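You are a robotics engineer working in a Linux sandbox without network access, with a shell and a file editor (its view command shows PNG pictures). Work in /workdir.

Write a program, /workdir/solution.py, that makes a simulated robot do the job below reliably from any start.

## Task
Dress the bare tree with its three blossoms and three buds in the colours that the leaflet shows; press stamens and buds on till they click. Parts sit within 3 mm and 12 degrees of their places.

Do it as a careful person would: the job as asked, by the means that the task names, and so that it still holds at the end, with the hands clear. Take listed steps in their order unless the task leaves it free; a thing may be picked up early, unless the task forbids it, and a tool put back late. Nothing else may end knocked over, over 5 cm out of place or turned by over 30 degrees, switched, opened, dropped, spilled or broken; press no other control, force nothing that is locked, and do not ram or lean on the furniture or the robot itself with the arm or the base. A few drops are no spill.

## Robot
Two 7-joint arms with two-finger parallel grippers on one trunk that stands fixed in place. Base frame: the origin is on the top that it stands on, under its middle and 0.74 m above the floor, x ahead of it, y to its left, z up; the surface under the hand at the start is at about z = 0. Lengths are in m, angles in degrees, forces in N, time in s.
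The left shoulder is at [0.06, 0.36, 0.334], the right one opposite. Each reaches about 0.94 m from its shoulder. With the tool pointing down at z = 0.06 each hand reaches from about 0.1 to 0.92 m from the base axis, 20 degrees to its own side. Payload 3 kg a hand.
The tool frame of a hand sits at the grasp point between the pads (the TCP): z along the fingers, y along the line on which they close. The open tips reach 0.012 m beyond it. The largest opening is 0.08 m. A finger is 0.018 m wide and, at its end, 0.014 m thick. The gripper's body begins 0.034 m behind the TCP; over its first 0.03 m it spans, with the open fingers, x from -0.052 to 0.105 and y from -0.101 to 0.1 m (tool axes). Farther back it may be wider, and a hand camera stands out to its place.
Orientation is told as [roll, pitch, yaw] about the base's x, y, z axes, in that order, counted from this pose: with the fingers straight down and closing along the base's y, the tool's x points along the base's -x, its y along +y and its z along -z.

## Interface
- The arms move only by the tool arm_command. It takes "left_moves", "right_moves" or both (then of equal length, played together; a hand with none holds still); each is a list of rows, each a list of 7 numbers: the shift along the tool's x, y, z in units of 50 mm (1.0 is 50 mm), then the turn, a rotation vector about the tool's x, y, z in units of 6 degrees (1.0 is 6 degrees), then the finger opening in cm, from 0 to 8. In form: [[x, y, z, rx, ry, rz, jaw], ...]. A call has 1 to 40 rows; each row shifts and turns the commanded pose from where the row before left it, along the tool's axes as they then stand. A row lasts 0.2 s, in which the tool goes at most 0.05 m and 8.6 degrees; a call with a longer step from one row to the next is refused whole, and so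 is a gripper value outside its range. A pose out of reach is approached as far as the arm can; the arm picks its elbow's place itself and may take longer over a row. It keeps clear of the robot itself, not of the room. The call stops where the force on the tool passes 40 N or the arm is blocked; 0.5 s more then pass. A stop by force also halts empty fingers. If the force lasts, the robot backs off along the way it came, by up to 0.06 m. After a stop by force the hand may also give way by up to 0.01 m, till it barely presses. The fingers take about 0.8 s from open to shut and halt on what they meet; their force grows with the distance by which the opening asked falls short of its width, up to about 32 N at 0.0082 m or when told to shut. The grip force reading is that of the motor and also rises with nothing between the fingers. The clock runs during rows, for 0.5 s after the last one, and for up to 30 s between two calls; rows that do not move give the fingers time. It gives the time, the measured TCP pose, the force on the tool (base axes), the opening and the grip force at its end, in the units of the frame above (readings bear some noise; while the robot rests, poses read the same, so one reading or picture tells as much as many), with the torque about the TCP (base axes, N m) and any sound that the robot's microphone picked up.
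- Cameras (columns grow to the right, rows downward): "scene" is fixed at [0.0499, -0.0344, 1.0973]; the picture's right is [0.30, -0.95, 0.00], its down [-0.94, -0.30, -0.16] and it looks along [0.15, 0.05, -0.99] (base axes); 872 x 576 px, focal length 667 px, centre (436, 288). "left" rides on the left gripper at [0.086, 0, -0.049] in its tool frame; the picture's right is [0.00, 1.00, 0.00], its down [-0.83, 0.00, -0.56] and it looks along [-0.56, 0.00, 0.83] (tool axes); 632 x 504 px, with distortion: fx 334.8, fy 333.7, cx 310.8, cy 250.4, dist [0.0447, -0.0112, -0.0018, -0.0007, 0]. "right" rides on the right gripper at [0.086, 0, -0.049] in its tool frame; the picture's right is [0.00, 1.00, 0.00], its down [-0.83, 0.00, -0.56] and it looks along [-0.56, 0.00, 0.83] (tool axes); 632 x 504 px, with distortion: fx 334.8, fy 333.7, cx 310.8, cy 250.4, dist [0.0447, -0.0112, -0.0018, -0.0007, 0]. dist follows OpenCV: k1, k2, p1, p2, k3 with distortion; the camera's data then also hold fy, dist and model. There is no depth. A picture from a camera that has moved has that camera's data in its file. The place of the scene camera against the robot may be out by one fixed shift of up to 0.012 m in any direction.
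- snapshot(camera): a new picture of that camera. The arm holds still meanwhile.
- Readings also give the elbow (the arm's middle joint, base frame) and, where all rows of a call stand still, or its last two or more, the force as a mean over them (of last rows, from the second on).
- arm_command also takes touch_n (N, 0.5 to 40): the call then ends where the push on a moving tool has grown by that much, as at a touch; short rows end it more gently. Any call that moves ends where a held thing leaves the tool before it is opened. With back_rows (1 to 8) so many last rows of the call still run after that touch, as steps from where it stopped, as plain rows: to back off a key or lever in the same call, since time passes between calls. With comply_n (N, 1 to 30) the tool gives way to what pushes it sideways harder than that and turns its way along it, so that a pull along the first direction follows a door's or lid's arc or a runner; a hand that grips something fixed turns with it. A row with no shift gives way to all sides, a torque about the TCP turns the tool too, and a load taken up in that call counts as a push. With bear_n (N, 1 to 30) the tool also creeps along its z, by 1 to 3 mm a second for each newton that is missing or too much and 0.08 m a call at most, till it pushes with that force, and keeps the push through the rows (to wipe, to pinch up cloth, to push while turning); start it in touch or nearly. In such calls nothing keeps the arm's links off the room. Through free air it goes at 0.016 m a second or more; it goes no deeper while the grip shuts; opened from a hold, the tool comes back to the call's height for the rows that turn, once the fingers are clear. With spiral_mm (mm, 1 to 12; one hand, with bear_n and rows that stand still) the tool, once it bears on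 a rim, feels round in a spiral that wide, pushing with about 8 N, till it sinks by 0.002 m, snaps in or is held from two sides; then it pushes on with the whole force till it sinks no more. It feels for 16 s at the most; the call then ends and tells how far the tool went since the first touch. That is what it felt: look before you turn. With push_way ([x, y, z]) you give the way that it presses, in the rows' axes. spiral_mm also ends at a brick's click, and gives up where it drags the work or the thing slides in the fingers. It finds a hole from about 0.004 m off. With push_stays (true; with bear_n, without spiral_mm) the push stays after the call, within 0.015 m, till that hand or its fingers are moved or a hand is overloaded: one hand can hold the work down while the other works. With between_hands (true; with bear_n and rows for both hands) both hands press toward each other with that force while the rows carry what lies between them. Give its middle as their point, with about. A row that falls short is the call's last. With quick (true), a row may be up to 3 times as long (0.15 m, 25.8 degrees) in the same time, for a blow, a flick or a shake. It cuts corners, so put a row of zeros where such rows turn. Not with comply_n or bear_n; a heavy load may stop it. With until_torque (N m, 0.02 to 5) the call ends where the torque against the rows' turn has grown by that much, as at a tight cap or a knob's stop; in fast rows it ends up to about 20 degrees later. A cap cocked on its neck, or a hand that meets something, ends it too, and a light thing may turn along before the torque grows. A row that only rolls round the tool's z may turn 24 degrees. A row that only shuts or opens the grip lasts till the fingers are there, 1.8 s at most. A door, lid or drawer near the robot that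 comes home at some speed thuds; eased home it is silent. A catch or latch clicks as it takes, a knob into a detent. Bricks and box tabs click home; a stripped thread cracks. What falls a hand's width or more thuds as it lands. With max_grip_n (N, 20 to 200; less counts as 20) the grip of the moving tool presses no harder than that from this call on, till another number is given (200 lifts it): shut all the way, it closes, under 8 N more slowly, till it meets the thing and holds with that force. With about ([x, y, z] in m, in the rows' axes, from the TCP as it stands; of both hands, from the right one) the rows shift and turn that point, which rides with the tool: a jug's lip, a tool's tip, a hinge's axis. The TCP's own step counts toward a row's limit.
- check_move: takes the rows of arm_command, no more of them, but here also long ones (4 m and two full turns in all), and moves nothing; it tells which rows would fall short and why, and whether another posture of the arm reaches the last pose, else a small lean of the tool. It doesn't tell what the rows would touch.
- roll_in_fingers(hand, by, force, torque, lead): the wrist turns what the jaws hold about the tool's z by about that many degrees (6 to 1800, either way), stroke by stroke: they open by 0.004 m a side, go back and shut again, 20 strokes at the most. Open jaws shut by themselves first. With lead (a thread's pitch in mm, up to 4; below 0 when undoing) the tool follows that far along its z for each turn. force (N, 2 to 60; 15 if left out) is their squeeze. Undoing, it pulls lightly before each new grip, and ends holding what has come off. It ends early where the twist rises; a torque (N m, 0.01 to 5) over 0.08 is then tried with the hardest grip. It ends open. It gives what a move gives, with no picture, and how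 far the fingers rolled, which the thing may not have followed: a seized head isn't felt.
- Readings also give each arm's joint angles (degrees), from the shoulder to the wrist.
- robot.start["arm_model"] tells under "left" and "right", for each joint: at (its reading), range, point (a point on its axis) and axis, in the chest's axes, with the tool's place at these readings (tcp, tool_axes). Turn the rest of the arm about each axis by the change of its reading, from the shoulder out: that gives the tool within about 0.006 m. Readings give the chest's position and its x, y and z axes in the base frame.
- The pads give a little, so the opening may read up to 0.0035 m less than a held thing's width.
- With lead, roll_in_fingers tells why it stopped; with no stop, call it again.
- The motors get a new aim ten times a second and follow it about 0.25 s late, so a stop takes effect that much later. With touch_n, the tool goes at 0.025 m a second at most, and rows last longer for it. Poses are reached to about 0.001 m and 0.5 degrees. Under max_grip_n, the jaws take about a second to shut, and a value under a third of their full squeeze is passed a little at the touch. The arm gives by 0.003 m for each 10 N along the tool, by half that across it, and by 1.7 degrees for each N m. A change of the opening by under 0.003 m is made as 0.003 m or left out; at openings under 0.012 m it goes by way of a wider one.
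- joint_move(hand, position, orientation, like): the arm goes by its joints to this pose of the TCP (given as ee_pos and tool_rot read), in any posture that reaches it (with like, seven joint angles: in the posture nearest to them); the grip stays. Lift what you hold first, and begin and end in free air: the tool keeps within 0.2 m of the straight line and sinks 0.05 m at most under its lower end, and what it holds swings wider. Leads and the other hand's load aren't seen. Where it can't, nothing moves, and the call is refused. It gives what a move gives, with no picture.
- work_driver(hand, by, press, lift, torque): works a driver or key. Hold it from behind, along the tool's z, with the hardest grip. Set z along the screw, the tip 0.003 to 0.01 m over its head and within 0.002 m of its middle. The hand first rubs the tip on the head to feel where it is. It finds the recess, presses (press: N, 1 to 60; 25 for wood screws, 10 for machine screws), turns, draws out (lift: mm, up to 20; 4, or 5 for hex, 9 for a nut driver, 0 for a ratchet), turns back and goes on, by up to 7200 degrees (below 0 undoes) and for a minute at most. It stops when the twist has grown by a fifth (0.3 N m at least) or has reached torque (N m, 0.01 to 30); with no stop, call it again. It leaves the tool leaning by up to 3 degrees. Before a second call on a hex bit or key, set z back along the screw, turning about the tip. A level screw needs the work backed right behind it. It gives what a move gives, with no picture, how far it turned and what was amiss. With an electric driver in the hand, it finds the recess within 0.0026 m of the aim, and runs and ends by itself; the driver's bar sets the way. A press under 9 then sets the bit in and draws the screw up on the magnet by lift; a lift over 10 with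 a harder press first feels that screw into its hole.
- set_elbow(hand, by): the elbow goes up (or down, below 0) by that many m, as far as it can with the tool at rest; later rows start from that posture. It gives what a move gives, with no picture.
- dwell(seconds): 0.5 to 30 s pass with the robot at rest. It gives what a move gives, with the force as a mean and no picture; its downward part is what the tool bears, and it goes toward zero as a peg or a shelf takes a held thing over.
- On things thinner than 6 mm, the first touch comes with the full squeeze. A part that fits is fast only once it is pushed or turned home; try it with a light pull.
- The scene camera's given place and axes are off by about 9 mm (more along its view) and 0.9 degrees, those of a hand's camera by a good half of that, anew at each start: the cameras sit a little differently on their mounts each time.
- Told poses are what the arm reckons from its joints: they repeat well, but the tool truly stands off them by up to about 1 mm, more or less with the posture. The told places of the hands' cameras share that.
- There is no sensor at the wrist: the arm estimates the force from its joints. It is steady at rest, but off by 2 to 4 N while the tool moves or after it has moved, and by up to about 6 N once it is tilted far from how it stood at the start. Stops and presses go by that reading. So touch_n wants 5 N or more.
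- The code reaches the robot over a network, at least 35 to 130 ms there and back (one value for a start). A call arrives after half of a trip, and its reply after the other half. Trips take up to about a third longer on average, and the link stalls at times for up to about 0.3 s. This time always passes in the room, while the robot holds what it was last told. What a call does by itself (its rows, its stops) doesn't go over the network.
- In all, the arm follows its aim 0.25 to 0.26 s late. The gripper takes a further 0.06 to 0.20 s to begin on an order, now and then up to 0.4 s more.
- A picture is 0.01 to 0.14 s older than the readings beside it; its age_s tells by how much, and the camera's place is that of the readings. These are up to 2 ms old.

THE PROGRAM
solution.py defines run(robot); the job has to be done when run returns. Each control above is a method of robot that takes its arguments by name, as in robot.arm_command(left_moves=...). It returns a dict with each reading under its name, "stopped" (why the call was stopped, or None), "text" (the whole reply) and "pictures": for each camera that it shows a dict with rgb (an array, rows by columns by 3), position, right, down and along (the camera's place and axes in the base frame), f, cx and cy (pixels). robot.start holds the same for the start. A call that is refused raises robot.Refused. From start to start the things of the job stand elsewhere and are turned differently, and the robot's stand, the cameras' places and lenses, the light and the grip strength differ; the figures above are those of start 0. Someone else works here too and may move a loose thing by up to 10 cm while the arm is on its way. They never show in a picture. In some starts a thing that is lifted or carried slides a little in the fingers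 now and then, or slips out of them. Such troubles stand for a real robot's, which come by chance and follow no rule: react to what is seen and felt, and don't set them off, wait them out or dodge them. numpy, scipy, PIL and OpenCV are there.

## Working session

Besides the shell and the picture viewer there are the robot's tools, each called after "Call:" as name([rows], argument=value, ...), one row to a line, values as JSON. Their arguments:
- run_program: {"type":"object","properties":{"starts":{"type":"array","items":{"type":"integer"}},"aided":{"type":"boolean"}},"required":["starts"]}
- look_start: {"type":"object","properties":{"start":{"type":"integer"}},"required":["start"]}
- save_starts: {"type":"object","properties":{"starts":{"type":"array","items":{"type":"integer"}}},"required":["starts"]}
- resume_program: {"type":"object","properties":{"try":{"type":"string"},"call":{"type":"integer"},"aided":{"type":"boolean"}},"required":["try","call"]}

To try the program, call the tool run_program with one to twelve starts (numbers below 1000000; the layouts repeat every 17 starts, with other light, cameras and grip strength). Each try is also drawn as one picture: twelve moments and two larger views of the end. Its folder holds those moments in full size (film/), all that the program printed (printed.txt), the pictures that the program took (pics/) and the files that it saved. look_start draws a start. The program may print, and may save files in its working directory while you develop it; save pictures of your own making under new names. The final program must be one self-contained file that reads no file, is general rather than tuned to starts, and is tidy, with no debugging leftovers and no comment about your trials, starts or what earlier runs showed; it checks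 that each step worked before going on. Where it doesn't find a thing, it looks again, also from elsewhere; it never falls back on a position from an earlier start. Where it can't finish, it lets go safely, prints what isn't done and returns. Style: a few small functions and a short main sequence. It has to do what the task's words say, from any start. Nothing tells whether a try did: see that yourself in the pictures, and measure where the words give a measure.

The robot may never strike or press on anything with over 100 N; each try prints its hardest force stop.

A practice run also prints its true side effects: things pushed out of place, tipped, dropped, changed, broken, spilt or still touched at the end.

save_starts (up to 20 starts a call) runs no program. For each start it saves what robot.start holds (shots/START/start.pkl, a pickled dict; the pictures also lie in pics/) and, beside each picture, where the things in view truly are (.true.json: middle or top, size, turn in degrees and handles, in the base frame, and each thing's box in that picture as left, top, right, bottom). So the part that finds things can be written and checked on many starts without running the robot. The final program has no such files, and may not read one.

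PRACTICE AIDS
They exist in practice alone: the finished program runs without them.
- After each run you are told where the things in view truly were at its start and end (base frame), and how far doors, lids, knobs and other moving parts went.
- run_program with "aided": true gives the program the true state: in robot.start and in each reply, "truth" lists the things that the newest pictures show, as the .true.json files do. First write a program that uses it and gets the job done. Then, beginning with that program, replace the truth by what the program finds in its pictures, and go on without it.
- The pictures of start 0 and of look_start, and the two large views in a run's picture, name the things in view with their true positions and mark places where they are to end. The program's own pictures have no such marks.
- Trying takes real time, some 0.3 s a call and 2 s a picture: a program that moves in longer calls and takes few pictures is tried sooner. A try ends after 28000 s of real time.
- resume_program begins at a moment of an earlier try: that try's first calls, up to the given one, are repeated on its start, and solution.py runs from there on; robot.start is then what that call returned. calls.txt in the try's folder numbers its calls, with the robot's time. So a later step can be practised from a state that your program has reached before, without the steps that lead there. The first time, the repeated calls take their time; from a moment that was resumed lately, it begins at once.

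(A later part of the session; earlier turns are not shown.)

```bash
cd /workdir && wc -l src/*.py && cat mk.sh && cat src/a_base.py src/e_world.py
```

```text
  328 src/a_base.py
  192 src/b_fit.py
   59 src/c_scene.py
  224 src/d_parts.py
   88 src/dev.py
  271 src/e_world.py
  170 src/f_look.py
  245 src/g_grip.py
  146 src/h_mount.py
 1723 total
#!/bin/bash
# mk.sh final | mk.sh dev [run/world/N] [extra.py]
cat src/[a-z]_*.py main.py > solution.py
if [ "$1" != final ]; then
  cat src/dev.py >> solution.py; echo "_dev_setup()" >> solution.py
  [ -n "$2" ] && echo "RESUME = '/workdir/runs/$2.pkl'" >> solution.py
  [ -n "$3" ] && cat $3 >> solution.py
fi
python -c "import ast;ast.parse(open('solution.py').read())" && wc -l solution.py
"""Dress the blossom tree as its leaflet shows.

The hand cameras survey the table, read the leaflet and are calibrated on the pot's gravel.
Each part is then stood upright on a free spot if need be, gripped from above, measured in
the fingers and put on its peg; stamens and buds are pressed till they click.
Lengths are in metres and angles in degrees.
"""
import functools
import itertools
from dataclasses import dataclass, replace

import cv2
import numpy as np
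from scipy.optimize import least_squares
from scipy.sparse.csgraph import dijkstra
from scipy.spatial.transform import Rotation

UP = np.array([0.0, 0.0, 1.0])
TOOL_DOWN = np.diag([-1.0, 1.0, -1.0])
CAMERA_AT = np.array([0.086, 0.0, -0.049])
CAMERA_LOOKS = np.array([-0.5625, 0.0, 0.8268])
TIP = 0.012


class Trouble(Exception):
    """A step did not work out; the caller looks again and tries anew."""


class Upset(Trouble):
    """The tree or something else that stands in the way is not where it was."""


# ---------------------------------------------------------------- geometry

def unit(v):
    v = np.asarray(v, float)
    return v / np.linalg.norm(v, axis=-1, keepdims=True)


def length(v):
    return np.linalg.norm(v, axis=-1)


def angle(a, b):
    return np.degrees(np.arccos(np.clip(np.sum(unit(a) * unit(b), -1), -1, 1)))


def heading(v):
    return np.degrees(np.arctan2(v[..., 1], v[..., 0]))


def wrap(degrees, period=360):
    return (degrees + period / 2) % period - period / 2


def turn(axis, degrees):
    return Rotation.from_rotvec(np.multiply.outer(np.radians(degrees), axis)).as_matrix()


def attitude(yaw, pitch=0.0, roll=0.0):
    """Tool axes; a positive pitch raises the camera's side of the hand."""
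    angles = np.stack(np.broadcast_arrays(roll, pitch, yaw), -1)
    return Rotation.from_euler('xyz', angles, degrees=True).as_matrix() @ TOOL_DOWN


def turn_onto(old, new):
    """The shortest turn from one direction to another."""
    return turn(unit(np.cross(old, new) + [1e-9, 0, 0]), angle(old, new))


def frame_along(axis):
    return turn_onto(UP, axis)


def grid(*values):
    return np.stack(np.meshgrid(*values, indexing='ij'), -1).astype(float)


def table(*values):
    return grid(*values).reshape(-1, len(values))


def span(half, step):
    return step * np.arange(-round(half / step), round(half / step) + 1)


@dataclass
class Pose:
    """A place and its axes (as columns), or a stack of them."""
    p: np.ndarray
    R: np.ndarray

    def __getitem__(self, index):
        return Pose(self.p[index], self.R[index])

    def outer(self, points):
        return np.asarray(points) @ np.swapaxes(self.R, -1, -2) + self.p[..., None, :]

    def moved(self, change):
        """Shifted by change[:3] and turned by the rotation vector change[3:], in its own axes."""
        return Pose(self.at(change[:3]), self.R @ Rotation.from_rotvec(change[3:6]).as_matrix())

    def at(self, point):
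        return self.p + self.R @ np.asarray(point, float)

    def inner(self, points):
        return (points - self.p) @ self.R

    def __matmul__(self, other):
        return Pose(self.p + (self.R @ other.p[..., None])[..., 0], self.R @ other.R)

    @property
    def inverse(self):
        back = np.swapaxes(self.R, -1, -2)
        return Pose(-(back @ self.p[..., None])[..., 0], back)

    @property
    def axis(self):
        return self.R[..., 2]

    def shifted(self, by):
        return Pose(self.p + by, self.R)

    def backed(self, distance):
        return self.shifted(-distance * self.axis)


def stack(poses):
    return Pose(np.array([a.p for a in poses]), np.array([a.R for a in poses]))


def aimed_at(target, distance, R):
    """The tool pose with these axes whose camera sees the target from that far."""
    return Pose(target - np.asarray(distance)[..., None] * (R @ CAMERA_LOOKS) - R @ CAMERA_AT, R)


class Picture:
    """One picture by a hand with this opening; `mount` corrects the told place and axes of its camera."""

    def __init__(self, data, mount, gains, opening):
        self.opening = opening
        self.rgb = cv2.GaussianBlur(np.asarray(data['rgb'], np.float32), (0, 0), 0.6) * gains
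        self.focus = np.array([data['f'], data.get('fy', data['f'])])
        self.middle = np.array([data['cx'], data['cy']])
        self.dist = np.array(data.get('dist', np.zeros(5)), float)
        axes = np.column_stack([data['right'], data['down'], data['along']])
        self.told = Pose(np.array(data['position']), Rotation.from_matrix(axes).as_matrix())
        self.camera = self.told.moved(mount)

    def project(self, points):
        q = self.camera.inner(np.asarray(points))
        x, y = np.moveaxis(np.clip(q[..., :2] / np.maximum(q[..., 2:], 1e-3), -1.6, 1.6), -1, 0)
        r, (k1, k2, p1, p2, k3) = x * x + y * y, self.dist
        gain = 1 + r * (k1 + r * (k2 + r * k3))
        bent = [x * gain + 2 * p1 * x * y + p2 * (r + 2 * x * x), y * gain + p1 * (r + 2 * y * y) + 2 * p2 * x * y]
        return np.stack(bent, -1) * self.focus + self.middle

    def bearings(self, pixels):
        """Rays through the pixels, in the camera's axes."""
        flat = (np.asarray(pixels, float).reshape(-1, 1, 2) - self.middle) / self.focus
        flat = cv2.undistortPoints(flat, np.eye(3), self.dist)[:, 0]
        return np.c_[flat, np.ones(len(flat))]

    def meet(self, bearings, height):
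        rays = bearings @ self.camera.R.T
        return self.camera.p + rays * ((height - self.camera.p[2]) / np.minimum(rays[:, 2:], -1e-3))

    def on_level(self, pixels, height):
        return self.meet(self.bearings(pixels), height)

    def shows(self, pixels, margin=2):
        return np.all((pixels > margin) & (pixels < np.array(self.rgb.shape[1::-1]) - 1 - margin), -1)

    def sample(self, points):
        """The colours at a two-dimensional array of places."""
        return lookup(self.rgb, self.project(points))


def lookup(image, pixels):
    return cv2.remap(image, pixels.astype(np.float32), None, cv2.INTER_LINEAR, borderMode=cv2.BORDER_REPLICATE)


# ---------------------------------------------------------------- arms

class Chain:
    """The joints of one arm, from the robot's own model; all methods take stacks."""

    def __init__(self, start, name):
        model = start['arm_model'][name]
        chest = Pose(np.array(start['chest position']), np.array(start['chest axes']).T)
        self.rest = np.array(model['at'])
        self.low, self.high = np.array(model['range']).T
        self.middle = (self.low + self.high) / 2
        self.points = chest.outer(model['point'])
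        self.axes = unit(model['axis']) @ chest.R.T
        self.tool = Pose(chest.at(model['tcp']), chest.R @ np.array(model['tool_axes']).T)
        self.shoulder = self.points[0]
        self.sense = np.sign(self.axes[0, 2])

    def forward(self, joints):
        """Joint places, joint axes and tool poses."""
        R, shift, points, axes = np.tile(np.eye(3), (len(joints), 1, 1)), np.zeros((len(joints), 3)), [], []
        for point, axis, change in zip(self.points, self.axes, (joints - self.rest).T):
            points.append(R @ point + shift)
            axes.append(R @ axis)
            R = R @ turn(axis, change)
            shift = points[-1] - R @ point
        return np.stack(points, 1), np.stack(axes, 1), Pose(R @ self.tool.p + shift, R @ self.tool.R)

    def guess(self, poses):
        bearing = heading(poses.backed(0.2).p - self.shoulder)
        twist = self.sense * (bearing - heading(poses.R[..., 1]) + 90)
        joints = np.tile([0.0, 5, 0, 135, 0, 45, 0], (len(bearing), 1))
        joints[:, 0], joints[:, 6] = self.sense * bearing, self.middle[6] + wrap(twist - self.middle[6])
        return joints

    def solve(self, poses, seed=None):
        """Joint angles with the elbow up and away from the limits, and whether they reach."""
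        joints = self.guess(poses) if seed is None else np.array(np.broadcast_to(seed, (len(poses.p), 7)))
        tidy = np.array([0, 0, 1.0, 0, 0.4, 0, 0]) * 1e-4
        for step in range(40):
            points, axes, tool = self.forward(joints)
            twist = Rotation.from_matrix(poses.R @ tool.R.transpose(0, 2, 1)).as_rotvec()
            miss = np.c_[poses.p - tool.p, 0.3 * twist]
            slope = np.concatenate([np.cross(axes, tool.p[:, None] - points), 0.3 * axes], 2)
            over = joints - np.clip(joints, self.low + 12, self.high - 12)
            limit, ease = 2e-3 * (over != 0), 1.0 if step < 30 else 0.01
            stiff = ease * (tidy + limit) + 1e-3
            pull = (slope @ miss[..., None])[..., 0] - ease * np.radians(tidy * joints + limit * over)
            normal = slope @ slope.transpose(0, 2, 1) + stiff[:, None] * np.eye(7)
            change = np.degrees(np.linalg.solve(normal, pull[..., None])[..., 0])
            change /= np.maximum(1, abs(change).max(1, keepdims=True) / 20)
            joints = np.clip(joints + change, self.low + 3, self.high - 3)
        return joints, length(miss) < 0.001


class Arm:
    """Commands for one hand. `state` is the newest reply, which both arms share."""

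    def __init__(self, robot, name, state):
        self.robot, self.name, self.state = robot, name, state
        self.chain = Chain(robot.start, name)
        self.side = np.sign(self.chain.shoulder[1])
        self.aim, self.jaw, self.load, self.clicked = self.pose, self.width, None, False
        self.mount, self.gains, self.dead_ends = np.zeros(6), 1, []
        self.parking = Pose(np.array([0.4, 0.4 * self.side, 0.62]), attitude(0))
        self.parked_joints = self.chain.solve(stack([self.parking]))[0]

    def read(self, key):
        return np.array(self.state[f'{self.name}_{key}'], float)

    @property
    def pose(self):
        return Pose(self.read('ee_pos'), attitude(*self.read('tool_rot')[::-1]))

    @property
    def joints(self):
        return self.read('joint angles')

    @property
    def width(self):
        return float(self.read('width'))

    @property
    def push(self):
        return self.read('ft_force')[2]

    @property
    def holding(self):
        return self.load is not None and self.jaw == 0 and self.width > 0.008

    def arrived(self, goal):
        now = self.pose
        return length(now.p - goal.p) < 0.004 and max(angle(now.R.T, goal.R.T)) < 3

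    def note(self, reply, goal):
        self.state.update(reply)
        self.clicked |= any(word in str(reply.get('heard')) for word in ('snap', 'click'))
        self.aim = goal if not reply['stopped'] and self.arrived(goal) else self.pose

    def command(self, rows, goal, **options):
        moves = [[*map(float, row), float(np.clip(self.jaw * 100, 0, 8))] for row in rows]
        try:
            reply = self.robot.arm_command(**{f'{self.name}_moves': moves}, **options)
        except self.robot.Refused as refusal:
            raise Trouble(f'the {self.name} arm refuses a move: {refusal}') from None
        self.note(reply, goal)

    def glide(self, goal, step=0.012, **options):
        """Move along a straight line; tells whether the tool got there."""
        start = self.aim
        twist = Rotation.from_matrix(start.R.T @ goal.R).as_rotvec(degrees=True)
        count = int(np.clip(np.ceil(max(length(goal.p - start.p) / step, length(twist) / 4)), 1, 40))
        rows = []
        for i in range(count):
            R = start.R @ Rotation.from_rotvec(twist * i / count, degrees=True).as_matrix()
            rows.append([*(R.T @ (goal.p - start.p) / count / 0.05), *(twist / count / 6)])
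        self.command(rows, goal, **options)
        return not self.state['stopped'] and self.arrived(goal)

    def swing(self, goal, joints):
        """Move by the joints; tells whether the robot took the order."""
        angles = Rotation.from_matrix(goal.R @ TOOL_DOWN).as_euler('xyz', degrees=True)
        try:
            reply = self.robot.joint_move(hand=self.name, position=goal.p.tolist(),
                                          orientation=angles.tolist(), like=joints.tolist())
        except self.robot.Refused:
            return False
        self.note(reply, goal)
        if self.load and not self.holding:
            raise Trouble(f'the {self.load} has slipped out of the fingers')
        if reply['stopped'] or not self.arrived(goal):
            raise Upset(f'the {self.name} arm stopped on its way')
        return True

    def set_jaw(self, width):
        self.jaw = width
        self.command([np.zeros(6)], self.aim)

    def snap(self):
        return self.robot.snapshot(camera=self.name)['pictures'][self.name]

    def develop(self, shot):
        return Picture(shot, self.mount, self.gains, self.width)

    def look(self):
        return self.develop(self.snap())

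# ---------------------------------------------------------------- room to move

def spheres(radius, *values):
    places = table(*values)
    return np.c_[places, np.full(len(places), radius)]


HAND = np.concatenate([
    spheres(0.010, [-0.016, 0, 0.016], span(0.092, 0.0115), [-0.044]),
    spheres(0.032, [0], span(0.072, 0.024), [-0.075]),
    spheres(0.006, [-0.046], span(0.039, 0.013), [-0.051, -0.066, -0.084]),
    spheres(0.018, [0.096], [-0.008, 0.008], [-0.057, -0.07]),
    spheres(0.018, [0.05, 0.072], [0], [-0.078]),
    spheres(0.052, [0], [0], [-0.125, -0.165, -0.205, -0.25, -0.3])])
FINGER = np.concatenate([
    spheres(0.0005, span(0.0085, 0.0085), [0.0005, 0.007, 0.0135], [0.0115, 0.003, -0.006]),
    spheres(0.002, span(0.009, 0.009), [0.004, 0.013, 0.024], [-0.015, -0.026])])

FOREARM = np.array([(0, 0, 0.056), (0, 0.04, 0.054), (0, 0.082, 0.052), (0.06, 0.09, 0.04), (0.12, 0.085, 0.04),
                    (0.18, 0.05, 0.048), (0.23, 0, 0.06), (0.3, 0, 0.062), (0.37, 0, 0.062)])


def hand_spheres(jaw, load=None):
    """Spheres (x, y, z, radius) in the tool's frame that stand for the hand and what it holds."""
    finger = FINGER + [0, jaw / 2, 0, 0]
    carried = load.pose.outer(load.kind.body[::4]) if load else np.zeros((0, 3))
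    return np.concatenate([HAND, finger, finger * [1, -1, 1, 1], np.c_[carried, np.full(len(carried), 0.0005)]])


@dataclass
class Solid:
    """A box of these half sizes, widened in its x and y by a radius; gaps from it count `ease` times."""
    pose: Pose
    half: tuple
    radius: float = 0.0
    ease: float = 1.0

    def distance(self, points):
        out = np.maximum(abs(self.pose.inner(points)) - self.half, 0)
        return np.hypot(np.maximum(np.hypot(out[..., 0], out[..., 1]) - self.radius, 0), out[..., 2])


def rod(start, end, radius):
    start, end = np.asarray(start), np.asarray(end)
    return Solid(Pose((start + end) / 2, frame_along(unit(end - start))), (0, 0, length(end - start) / 2), radius)


def block(pose, low, high):
    return Solid(pose @ Pose(np.add(low, high) / 2, np.eye(3)), np.subtract(high, low) / 2)


def part_solid(part, margin=0.002):
    kind = part.kind
    if part.sure:
        return rod(part.pose.at([0, 0, -margin]), part.pose.at([0, 0, kind.height + margin]), kind.radius + margin)
    return rod(part.middle - 0.014 * UP, part.middle + 0.014 * UP, max(kind.radius, kind.height / 2) + 0.005)


def gaps(solids, places, radii):
    """For each row of spheres, the least distance from the solids; 0.03 stands for plenty."""
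    middles = places.mean(1)
    reach = (length(places - middles[:, None]) + radii).max(1) + 0.03
    least = np.full(len(places), 0.03)
    for solid in solids:
        near = np.flatnonzero(solid.distance(middles) < reach)
        if len(near):
            least[near] = np.minimum(least[near], solid.ease * (solid.distance(places[near]) - radii).min(1))
    return least


def hand_gaps(solids, tools, hand):
    return gaps(solids, tools.outer(hand[:, :3]), hand[:, 3])


def link_gaps(solids, arm, joints):
    """The same for the forearm and the elbow at these joint angles."""
    points, axes, _ = arm.chain.forward(joints)
    along, aside = arm.chain.sense * axes[:, None, 4], arm.chain.sense * axes[:, None, 5]
    places = points[:, None, 5] - FOREARM[:, :1] * along + FOREARM[:, 1:2] * aside
    return gaps(solids, np.concatenate([places, points[:, None, 3]], 1), np.r_[FOREARM[:, 2], 0.115])


SEATS = np.array([(-0.022, 0.092, 0.067), (-0.036, 0.004, 0.081), (-0.030, -0.084, 0.061),
                  (0.044, 0.058, 0.097), (0.040, -0.034, 0.109), (0.040, -0.108, 0.089)])
PEGS = [(0.0024, 0.026)] * 3 + [(0.0033, 0.009)] * 3
PETAL_HEADING = -85
CORNER = np.array([0.397, -0.697])  # where the walls meet, from the middle of the board
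ORIGIN = Pose(np.zeros(3), np.eye(3))


class World:
    """What is known of the table: loose parts, jobs done, and the poses of pot, board and leaflet."""

    def __init__(self, arms):
        self.arms, self.loose, self.done, self.snags, self.upset = arms, [], [], [], False
        self.pot = self.board = self.panel = self.focus = None
        self.seats, self.marks, self.surveys = SEATS, [], 0
        self.chance = np.random.default_rng(0)

    def floor(self):
        board = [block(self.board, -BOARD_HALF - 0.02 * UP, BOARD_HALF)] if self.board else []
        return [block(ORIGIN, [-2, -2, -1], [2, 2, 0])] + board

    def level(self, places, margin=0.0):
        """The height of the gravel, the board or the table at these places."""
        tops = ((self.pot, GRAVEL_HALF), (self.board, BOARD_HALF))
        return np.max([pose.p[2] * (abs(pose.inner(places)) < half + margin)[..., :2].all(-1) for pose, half in tops], 0)

    def leaflet(self):
        return block(self.panel @ Pose(np.zeros(3), PAGE), [-0.09, -0.088, -0.2], [0.245, 0.34, 0.002])

    def tree(self):
        solids = [block(self.pot, [-0.065, -0.128, -0.05], [0.065, 0.128, -0.002])]
        for seat in self.pot.outer(SEATS):
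            solids += [rod(self.pot.at([0, 0, 0.015]), seat - 0.022 * UP, 0.014),
                       rod(seat - 0.03 * UP, seat - 0.004 * UP, 0.032)]
        return solids

    def dressing(self, but=None):
        """The pegs and what is on them."""
        solids = [rod(seat, seat + (height + 0.003) * UP, radius + 0.004)
                  for k, (seat, (radius, height)) in enumerate(zip(self.pot.outer(SEATS), PEGS)) if k != but]
        return solids + [part_solid(self.seated(job)) for job in self.done if job.peg != but]

    def seated(self, job, pot=None):
        """The job's part as it is to sit."""
        place = (pot or self.pot).at(self.seats[job.peg] + job.kind.rise * UP)
        return Part(job.kind, job.colour, Pose(place, np.eye(3)), True)

    def mistwist(self, kind, headings):
        """By how much a ring with a petal at these headings is turned against the leaflet's drawing."""
        return (kind.family == 'ring') * abs(wrap(headings - heading(self.pot.R[:, 0]) - PETAL_HEADING, 72))

    def robot(self, arm):
        """The post between the arms, and the zones that the robot keeps this arm out of while the other is parked."""
        zones = []
        for other in self.arms:
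            foot = other.chain.shoulder * [1, 1, 0]
            zones += [rod(foot, foot + 0.1 * UP, 0.1), rod(foot, foot + 0.42 * UP, 0.093),
                      block(Pose(foot, np.eye(3)), [-0.16, -0.1, 0], [0.03, 0.1, 0.1])]
            if other is not arm:
                points = other.chain.forward(other.parked_joints)[0][0]
                zones += [rod(points[1], points[3], 0.11), rod(points[3], points[5], 0.13),
                          rod(foot + 0.2 * UP, foot + 0.42 * UP, 0.125),
                          block(other.parking, [-0.12, -0.12, -0.3], [0.13, 0.12, 0.03])]
        post = [rod([0, 0, 0], [0, 0, 0.14], 0.075), rod([0, 0, 0], [-0.05, 0, 1.0], 0.04)]
        return post + [replace(zone, ease=3) for zone in zones]

    def obstacles(self, arm, but=None):
        """All but the floor; `but` is a loose part or the number of a peg to leave out."""
        solids = self.robot(arm) + [part_solid(part) for part in self.loose if part is not but]
        solids += self.tree() + self.dressing(but) if self.pot else [block(ORIGIN, [0.1, -1, 0], [1, 1, 0.2])]
        solids.append(self.leaflet() if self.panel else block(ORIGIN, [0.54, -1, 0], [1, 1, 0.27]))
        back, side = self.board.p[:2] + CORNER if self.board else (0.69, -0.58)
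        walls = block(ORIGIN, [back, -2, 0], [2, 2, 2]), block(ORIGIN, [-2, -2, 0], [2, side, 2])
        return solids + [replace(wall, ease=0.35) for wall in walls] + [block(ORIGIN, [-2, -2, 0], [-0.1, 2, 0.35])]

    def rest(self, picture, pixel):
        """Where a loose part seen at this pixel would lie, or None where none can be seen."""
        place = picture.on_level(pixel, self.pot.p[2] + 0.009)[0]
        for _ in range(2):
            place = picture.on_level(pixel, self.level(place) + 0.009)[0]
        off = place - self.board.p
        ray = np.linspace(place + 0.004 * UP, picture.camera.p, 80)
        dressed = [part_solid(self.seated(job), 0.008) for job in self.done]
        hidden = any(solid.distance(ray).min() == 0 for solid in [self.leaflet(), *dressed])
        return place if place[0] > -0.1 and off[0] < CORNER[0] and CORNER[1] < off[1] < 0.6 and not hidden else None


def reachable(world, arm, legs, jaw, load=None, but=None):
    """For options that each pass through the poses of `legs`, a list of stacks.

    Gives the least gap to the obstacles, below naught for an option that will not do, and the
    joint angles at the first pose.
    """
    obstacles, floor, hand = world.obstacles(arm, but), world.floor(), hand_spheres(jaw, load)
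    room, joints = np.full(len(legs[0].p), 0.03), np.zeros((len(legs[0].p), 7))
    for tools in legs[::-1]:
        alive = np.flatnonzero(room > 0)
        grounded = hand_gaps(floor, tools[alive], hand_spheres(jaw)) < 0.0005
        room[alive] = np.minimum(room[alive], np.where(grounded, -1, hand_gaps(obstacles, tools[alive], hand)))
    alive, angles = np.flatnonzero(room > 0), None
    for k, tools in enumerate(legs if len(alive) else []):
        angles, reached = arm.chain.solve(tools[alive], angles)
        relaxed = (abs(angles[:, 2]) < 45) & (abs(angles[:, 4]) < 105) & (abs(angles[:, 6] - arm.chain.middle[6]) < 151.5)
        room[alive] = np.minimum(room[alive], np.where(reached & relaxed, link_gaps(obstacles + floor, arm, angles), -1))
        joints[alive] = angles if k == 0 else joints[alive]
    for dead_end in arm.dead_ends:
        room[abs(joints - dead_end).max(1) < 12] = -1
    return room, joints


def waypoints(world, arm, goal, joints, margin):
    """Free poses between, above and about the hand and its goal, with their joints; the finer the margin, the more."""
    poses = [Pose(np.array([x, y * arm.side, 0.42]), attitude(0)) for x, y in ((0.42, 0.4), (0.45, 0.1))]
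    between = zip(np.linspace(arm.pose.p, goal.p, 7), arm.chain.forward(np.linspace(arm.joints, joints, 7))[2].R)
    poses += [Pose(place + lift * UP, R) for place, R in between for lift in (0.007, 0.02, 0.04)]
    for end, height in itertools.product((arm.pose, goal), (0.12, 0.18, 0.25, 0.33, 0.42)):
        out = (end.p - arm.chain.shoulder) * [1, 1, 0]
        place = end.p * [1, 1, 0] + unit(out) * max(0.34 - length(out), 0) + height * UP
        poses += [Pose(place, R) for R in (end.R, turn_onto(end.axis, -UP) @ end.R) if height > end.p[2] - 0.02]
        for *shift, lean in world.chance.uniform([-1, -1, 0, 0], [1, 1, 2, 1], (round(0.05 / margin), 4)):
            poses.append(Pose(end.p + 0.3 * height * np.array(shift), turn(unit(world.chance.normal(size=3)), 20 * lean) @ end.R))
    room, joints = reachable(world, arm, [stack(poses)], max(arm.jaw, arm.width), arm.load)
    return stack(poses)[room > margin], joints[room > margin]


def passable(arm, solids, start, end, margin):
    """Whether the joints can go straight from one posture to another.

    The arm keeps the margin from all things, except near an end that is closer to them. The
    hand neither strays nor sags, and does not swing what it holds far round.
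    """
    path = np.linspace(start, end, 8 + int(abs(end - start).sum() / 4))
    tools, hand = arm.chain.forward(path)[2], hand_spheres(max(arm.jaw, arm.width), arm.load)
    stray = length(tools.p - np.linspace(tools.p[0], tools.p[-1], len(path))).max()
    lowest = (tools.outer(hand[:, :3])[..., 2] - hand[:, 3]).min(1)
    swing = angle(tools.R[:, None, 2], tools.R[[0, -1], 2]).min(1).max()
    if stray > 0.17 or 1.1 * lowest.min() < lowest[[0, -1]].min() - 0.005 or (arm.load and swing > 45):
        return False
    room = np.minimum(hand_gaps(solids, tools, hand), link_gaps(solids, arm, path))
    near_end = [room[k] - 0.002 + 0.1 * length(tools.p - tools.p[k]) for k in (0, -1)]
    return (room >= np.minimum(np.min(near_end, 0), margin)).all()


def next_step(costs, clear, here):
    """The first step of the cheapest chain of clear steps from this node to the last one, or None."""
    while True:
        route, onward = [here], dijkstra(costs, indices=len(costs) - 1, return_predecessors=True)[1]
        while onward[route[-1]] >= 0:
            route.append(onward[route[-1]])
        blocked = next((step for step in zip(route, route[1:]) if not clear(*step)), None)
        if not blocked:
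            return route[1] if route[1:] else None
        costs[blocked] = costs[blocked[::-1]] = np.inf


def carry(arm, goal, joints):
    """Swing there, in short stages if the hand holds a part, so as not to fling it; tells whether that worked."""
    path = np.linspace(arm.joints, joints, 40)
    tools = arm.chain.forward(path)[2]
    run = np.r_[0, np.cumsum(np.maximum(length(np.diff(tools.p, axis=0)), 0.003 * abs(path[1] - path[0])[:6].max()))]
    stages = int(np.ceil(run[-1] / 0.07)) if arm.load else 1
    for k in np.searchsorted(run, np.linspace(0, run[-1], stages + 1)[1:-1]):
        arm.swing(tools[k], path[k])
    return arm.swing(goal, joints)


def travel(world, arm, goal, joints):
    """Take the hand to a pose by a short way through waypoints that touches nothing; a part is kept low."""
    solids = world.obstacles(arm) + world.floor()
    for margin in (0.012, 0.006, 0.002):
        poses, angles = waypoints(world, arm, goal, joints, margin)
        poses, angles = [*poses, arm.pose, goal], np.vstack([angles, arm.joints, joints])
        risk = 0.5 + 8 * bool(arm.load) * stack(poses).p[:, 2]
        clear = functools.cache(lambda a, b: passable(arm, solids, angles[a], angles[b], margin))
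        here, costs, refusals = len(angles) - 2, length(angles[:, None] - angles) * (risk[:, None] + risk) + 10, 0
        while refusals < 2 and (step := next_step(costs, clear, here)) is not None:
            if carry(arm, poses[step], angles[step]):
                here = step
            else:
                long, refusals = costs[here] > 0.6 * costs[here, step], refusals + 1
                costs[here, long] = costs[long, here] = np.inf
                poses[here], angles[here] = arm.pose, arm.joints
                clear.cache_clear()
        if here == len(angles) - 1:
            return
    arm.dead_ends.append(joints)
    raise Trouble(f'the {arm.name} arm finds no free way')
```

```bash
cd /workdir && cat src/f_look.py src/h_mount.py
```

```text
# ---------------------------------------------------------------- looking

SURVEY = (((0.40, 0.34), 0, 34), ((0.2, 0.41), 5, 50), ((0.36, 0.10), 0, 34), ((0.13, 0.17), -25, 56))
SHIFTS = ((0, 0), (0.06, -0.08), (0.03, 0.08), (0.08, 0))
GRAVEL_VIEWS = (((0, 0), -65, 0), ((0, 0), 0, 0), ((0, 0), 65, 0), ((0.04, -0.07), 0, 25), ((0.04, 0.07), 0, 25),
                ((-0.02, 0), 0, -18))


def visit(world, arm, pose):
    """Go to a pose if it is free and in reach; tells whether the hand is there."""
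    room, joints = reachable(world, arm, [stack([pose])], arm.jaw, arm.load)
    if room[0] > 0:
        go(world, arm, pose, joints[0])
    return room[0] > 0


def park(world, arm):
    if not arm.arrived(arm.parking):
        travel(world, arm, arm.parking, arm.parked_joints[0])


def go(world, arm, goal, joints):
    """Park the other arm, so that this one has the table to itself, and travel."""
    for other in world.arms:
        if other is not arm:
            park(world, other)
    travel(world, arm, goal, joints)


def survey(world):
    """Pictures of the whole table from high above, each with the arm that took it; the views differ each time."""
    shift, shots = SHIFTS[world.surveys % len(SHIFTS)], []
    world.surveys += 1
    for arm in world.arms:
        for (x, y), yaw, pitch in SURVEY:
            target = np.array([x + shift[0], y * arm.side + shift[1], 0])
            if visit(world, arm, aimed_at(target, 0.41, attitude(yaw * arm.side, pitch))):
                shots.append((arm, arm.snap()))
    return shots


def developed(shots, only=None):
    return [arm.develop(shot) for arm, shot in shots if only in (None, arm)]


def balance(world, shots, places):
    for arm in world.arms:
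        arm.gains = arm.gains * grey_balance(developed(shots, arm), places)


def find_tree(world, shots):
    """Find pot and board, and set the cameras' colours by them."""
    pot = find_pot(developed(shots))
    if not pot:
        raise Trouble('the tree is not to be seen')
    balance(world, shots, pot.outer(table(span(0.045, 0.005), span(0.11, 0.005), [0])))
    board = find_board(developed(shots), pot)
    balance(world, shots, board.outer(table(span(0.13, 0.01), np.add.outer([-0.26, 0.26], span(0.09, 0.01)).ravel(), [0])))
    world.pot, world.board = pot, fit_board(developed(shots), board)[0]


def peg_bodies(peg):
    radius, height = PEGS[peg]
    return [turned_body([(radius, 0.002), (radius, height - 0.001), (radius - 0.0008, height)]),
            turned_body([(0.0039, -0.011), (0.0082, 0)])]


def study_tree(world, arm):
    """Calibrate this arm's camera on the gravel, and measure the pot and the pegs with it."""
    facing, pictures = heading(world.pot.p - arm.chain.shoulder) / 2, []
    for (x, y), yaw, pitch in GRAVEL_VIEWS:
        if visit(world, arm, Pose(world.pot.p + [x, y, 0.175], attitude(yaw + facing * (pitch <= 0), pitch))):
            pictures.append(arm.look())
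    arm.mount, level = calibrate(pictures, world.pot)
    world.pot, support = fit_pot(pictures, Pose(np.r_[world.pot.p[:2], level], world.pot.R))
    fits = [fit_outline(pictures, peg_bodies(peg), greenness, 0.15, world.pot.moved(np.r_[seat, 0, 0, 0]),
                        [0.003] * 3 + [0] * 3, (5, 3, 2, 1.5)) for peg, seat in enumerate(SEATS)]
    if support < 0.3 or min(support for _, support in fits) < 0.15:
        raise Trouble('the pegs are not where the pot says')
    world.seats = world.pot.inner(np.array([pose.p for pose, _ in fits]))
    world.marks = [landmarks(picture, world.pot) for picture in pictures]
    return pictures


def viewpoints(world, arm, target, clear):
    """Free poses for this hand's camera with so clear a sight of the target, their joints and how poor they are."""
    yaw, pitch, distance = table(range(0, 360, 20), (5, 20, 35, 50, 65), (0.17, 0.23, 0.32)).T
    tools = aimed_at(target, distance, attitude(yaw, pitch))
    room, joints = reachable(world, arm, [tools], 0.08)
    sight = np.linspace(target + 0.015 * UP, tools.at(CAMERA_AT), 24, axis=1)
    free = gaps(world.tree() + world.dressing() + world.robot(arm) + [world.leaflet()], sight, 0.0)
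    good = (room > 0.012) & (free >= clear)
    return tools[good], joints[good], (1000 * distance + 5000 * (0.03 - free) + abs(pitch - 35))[good]


def look_twice(world, target):
    """Two pictures of a place from different sides, by the nearer hand if it can; none if neither hand can."""
    arms = sorted(world.arms, key=lambda arm: length(arm.chain.shoulder - target))
    for clear, arm in itertools.product((0.002, 0), arms):
        tools, joints, poor = viewpoints(world, arm, target, clear)
        rays = tools.R @ CAMERA_LOOKS
        apart = angle(rays[:, None], rays)
        if (apart > 25).any():
            cost = (poor + 0.5 * length(joints - arm.joints))[:, None] + poor + 0.5 * length(joints[:, None] - joints)
            cost = cost + 10 * np.maximum(40 - apart, 0) + world.chance.uniform(0, 30 if clear else 300, cost.shape)
            for k in np.unravel_index(np.argmin(np.where(apart > 25, cost, np.inf)), cost.shape):
                go(world, arm, tools[k], joints[k])
                yield arm.look()
            return


def read_leaflet(world):
    """The parts as they are to sit on the tree, each with its peg, in the leaflet's order."""
    for arm in sorted(world.arms, key=lambda arm: length(arm.pose.p - world.panel.p)):
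        if visit(world, arm, aimed_at(world.panel.p, 0.24, attitude(heading(world.panel.R[:, 0])))):
            picture = arm.look()
            panel, support = fit_panel([picture], world.panel)
            if support > 0.6:
                world.panel = panel
                return (printed_rings(picture, panel, LARGE) + printed_rings(picture, panel, SMALL)
                        + [Job(peg, STAMEN, 'yellow') for peg in (0, 1, 2)] + [Job(peg, BUD, 'pink') for peg in (3, 4, 5)])
    raise Trouble('the leaflet cannot be read')


def printed_rings(picture, panel, kind):
    """Which colour of ring of this size the leaflet's view from above shows on each blossom's peg."""
    page, redness = panel @ Pose(np.zeros(3), PAGE), []
    for seat in SEATS[:3]:
        middle = page @ Pose(PANEL_SCALE * seat * [1, 1, 0], np.eye(3))
        petals = picture.sample(circle(middle, PANEL_SCALE * (kind.radius - 0.0055))[None])
        redness.append(-np.median(blueness(petals)))
    return [Job(peg, kind, ('white', 'pink', 'red')[rank]) for peg, rank in enumerate(np.argsort(np.argsort(redness)))]


def gather(parts):
    """One part for each cluster of sightings: a measured one, else of the sort that most of them name."""
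    found = []
    while parts:
        near = [part for part in parts if length(part.middle - parts[0].middle) < 0.022 - 0.008 * part.sure]
        found.append(max(near, key=lambda part: (part.sure, sum(str(part) == str(other) for other in near))))
        parts = [part for part in parts if part not in near]
    return found


def list_loose(world, pictures):
    world.loose = gather([part for picture in pictures for part in sightings(picture, world.rest)])


def settled(world, part):
    """A part that seems to stand, lie or stand on its head on a level top is set exactly on it."""
    kind, quarters = part.kind, round(part.tilt / 90)
    axis, height = (unit(part.pose.axis * [1, 1, 0]), kind.radius) if quarters == 1 else ((1 - quarters) * UP, kind.height / 2)
    levels = world.level(circle(Pose(part.middle, np.eye(3)), kind.profile[0][0]))
    if angle(axis, part.pose.axis) > 15 or np.ptp(levels) > 0 or abs(part.middle[2] - height - levels[0]) > 0.003:
        return part
    return replace(part, pose=standing(kind, np.r_[part.middle[:2], levels[0] + height], axis))


def inspect(world, part):
    """Look closely at where a part should lie, and put down what lies about there instead."""
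    world.loose.remove(part)
    world.loose.append(replace(part, sure=False))
    pictures = list(look_twice(world, part.middle))
    first, second = [sightings(picture, world.rest) for picture in pictures] or ([], [])
    pairs = [(a, b) for a, b in itertools.product(first, second) if a.kind.family == b.kind.family
             and max(length(a.middle - part.middle), length(b.middle - part.middle)) < 0.07]
    measured = [with_petals(pictures, settled(world, found)) for pair in pairs if (found := measure(pictures, pair))]
    world.loose = gather(measured + world.loose[:-1] + first + second)


# ---------------------------------------------------------------- putting parts on the tree

def stroke(job):
    """How far a part travels from the tip of its peg to its place."""
    return PEGS[job.peg][1] - job.kind.rise


def headroom(job):
    """How far over its place a part's threading ends; under a small ring the blossom leaves the fingers no room."""
    return 0.006 if job.kind is SMALL else 0.002


def ways_to_peg(world, arm, job):
    """Free poses over the job's peg from which this hand can go straight down, best first, with their joints."""
    yaws = np.arange(0, 360, 5)
    home = world.seated(job).pose.at((job.kind.hold + headroom(job) - 0.002) * UP)
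    tools = Pose(np.tile(home, (len(yaws), 1)), attitude(yaws))
    above = tools.shifted((stroke(job) + 0.03) * UP)
    room, joints = reachable(world, arm, [above, tools], 2 * job.kind.radius + 0.012, but=job.peg)
    strain = np.maximum(25 - np.minimum(joints - arm.chain.low, arm.chain.high - joints), 0).sum(1)
    twist = world.mistwist(job.kind, heading((tools @ arm.load.pose).R[..., 0])) if arm.load else 0
    cost = (5000 * np.maximum(0.015 - room, 0) + strain + 0.8 * twist ** 2 + 0.1 * length(joints - arm.joints)
            + world.chance.uniform(0, 8, len(yaws)))
    return [(above[k], joints[k]) for k in np.argsort(cost) if room[k] > 0.001]


def in_fingers(arm, picture):
    """The held part's pose in the tool's frame, as the picture shows it."""
    tool, load = arm.pose, arm.load
    pose, support = fit_part([picture], load.kind, tool, [tool @ load.pose], [0.001, 0.001, 0.001, 1, 3, 0])
    held = tool.inverse @ pose
    if support < 0.25 or angle(held.axis, -UP) > 15:
        raise Trouble(f'the {load} has slipped in the fingers')
    return held


def aim_at_peg(world, arm, job):
    """The tool pose that sets the held part in its place, from one picture of both the part and the tree."""
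    picture = arm.look()
    pot = track(picture, world.pot, world.marks)
    if length(pot.p - world.pot.p) > 0.006 or angle(pot.R[:, 0], world.pot.R[:, 0]) > 3:
        raise Upset('the tree has moved')
    held = in_fingers(arm, picture)
    arm.load = replace(arm.load, pose=held)
    R = frame_along(arm.aim.R @ held.axis).T @ arm.aim.R
    return Pose(world.seated(job, pot).pose.p - R @ held.p, R)


def thread(arm, job, home):
    """Bring the part down over its peg, feeling round for the peg if it lands on its tip."""
    goal = home.shifted(headroom(job) * UP)
    if not arm.glide(home.shifted((stroke(job) + 0.004) * UP), 0.005, touch_n=6):
        raise Trouble(f'something is in the way of the {job}')
    arm.glide(goal, 0.0012, touch_n=5)
    if arm.pose.p[2] > goal.p[2] + 0.002 and arm.holding:
        arm.command([np.zeros(6)] * 3, goal, bear_n=8, spiral_mm=3)
        arm.aim = arm.pose
    if arm.pose.p[2] > goal.p[2] + 0.003 or not arm.holding:
        raise Trouble(f'the {job} does not find its way')


def press_home(arm, job, level, idle):
    """Press a stamen or a bud down, a little harder each time, till it clicks or bears more than any click takes."""
    while not arm.clicked and arm.push - idle < 30:
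        goal = arm.aim.shifted(-0.0015 * UP)
        if arm.pose.p[2] < level - 0.005:
            raise Trouble(f'the {job} does not click')
        arm.glide(goal)
        if arm.state['stopped']:
            raise Trouble(f'pressing the {job} was cut short')
        arm.aim = goal
    arm.glide(Pose(np.r_[arm.aim.p[:2], arm.pose.p[2]], arm.aim.R))


def sits(world, job, picture):
    """Whether the picture shows the job's part in its place."""
    place = world.seated(job, track(picture, world.pot, world.marks)).pose
    pose, support = fit_part([picture], job.kind, place, [place], [0.001, 0.001, 0.001, 3, 3, 0])
    return support > 0.3 and length(pose.p - place.p) < 0.003


def withdraw(arm, level):
    """Rise to this level, and leave the held part behind if it resists a light pull."""
    clear = Pose(np.r_[arm.aim.p[:2], level], arm.aim.R)
    arm.glide(Pose(np.r_[arm.aim.p[:2], arm.pose.p[2]], arm.aim.R))
    if not arm.glide(clear, 0.002, touch_n=6):
        let_go(arm, clear)


def press_with_fingertips(world, arm, job):
    """Press home a stamen or a bud that has come to stand loose on its peg."""
    start, idle = arm.aim, arm.push
    top = Pose(world.seated(job).pose.at((job.kind.height + TIP) * UP), start.R)
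    arm.set_jaw(0)
    try:
        arm.glide(top.shifted(0.003 * UP), 0.002, touch_n=5)
        press_home(arm, job, top.p[2], idle)
    finally:
        arm.glide(start)


def secure(world, arm, job):
    """Whether the part is in its place under this hand; a stamen or a bud that has not clicked is pressed home."""
    if not sits(world, job, arm.look()) and not arm.clicked:
        return False
    arm.load = None
    if job.kind.family != 'ring' and not arm.clicked:
        press_with_fingertips(world, arm, job)
    return True


def mount(world, arm, job):
    """Put the part that this hand holds upright on its peg, and see that it sits there."""
    ways, part = ways_to_peg(world, arm, job), arm.load
    if not ways:
        raise Trouble(f'the {arm.name} arm does not get to peg {job.peg + 1}')
    go(world, arm, *ways[0])
    home, level, idle, arm.clicked = aim_at_peg(world, arm, job), arm.aim.p[2], arm.push, False
    try:
        thread(arm, job, home)
        if job.kind.family != 'ring':
            press_home(arm, job, home.p[2], idle)
        let_go(arm, Pose(np.r_[arm.aim.p[:2], level], arm.aim.R))
    except Trouble:
        withdraw(arm, level)
        if arm.holding:
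            raise
    if not secure(world, arm, job):
        note_loss(world, arm, part)
        raise Trouble(f'the {job} is not in its place')


def fell_on_peg(world, job):
    """Whether a part that got away near the job's peg has landed in its place."""
    near = [part for part in world.loose if job.fits(part) and length((part.middle - world.seated(job).middle)[:2]) < 0.035]
    for arm in world.arms if near else []:
        if ways := ways_to_peg(world, arm, job):
            arm.set_jaw(2 * job.kind.radius + 0.012)
            go(world, arm, *ways[0])
            arm.clicked = False
            if secure(world, arm, job):
                world.loose = [part for part in world.loose if part not in near]
                return True
    return False
```

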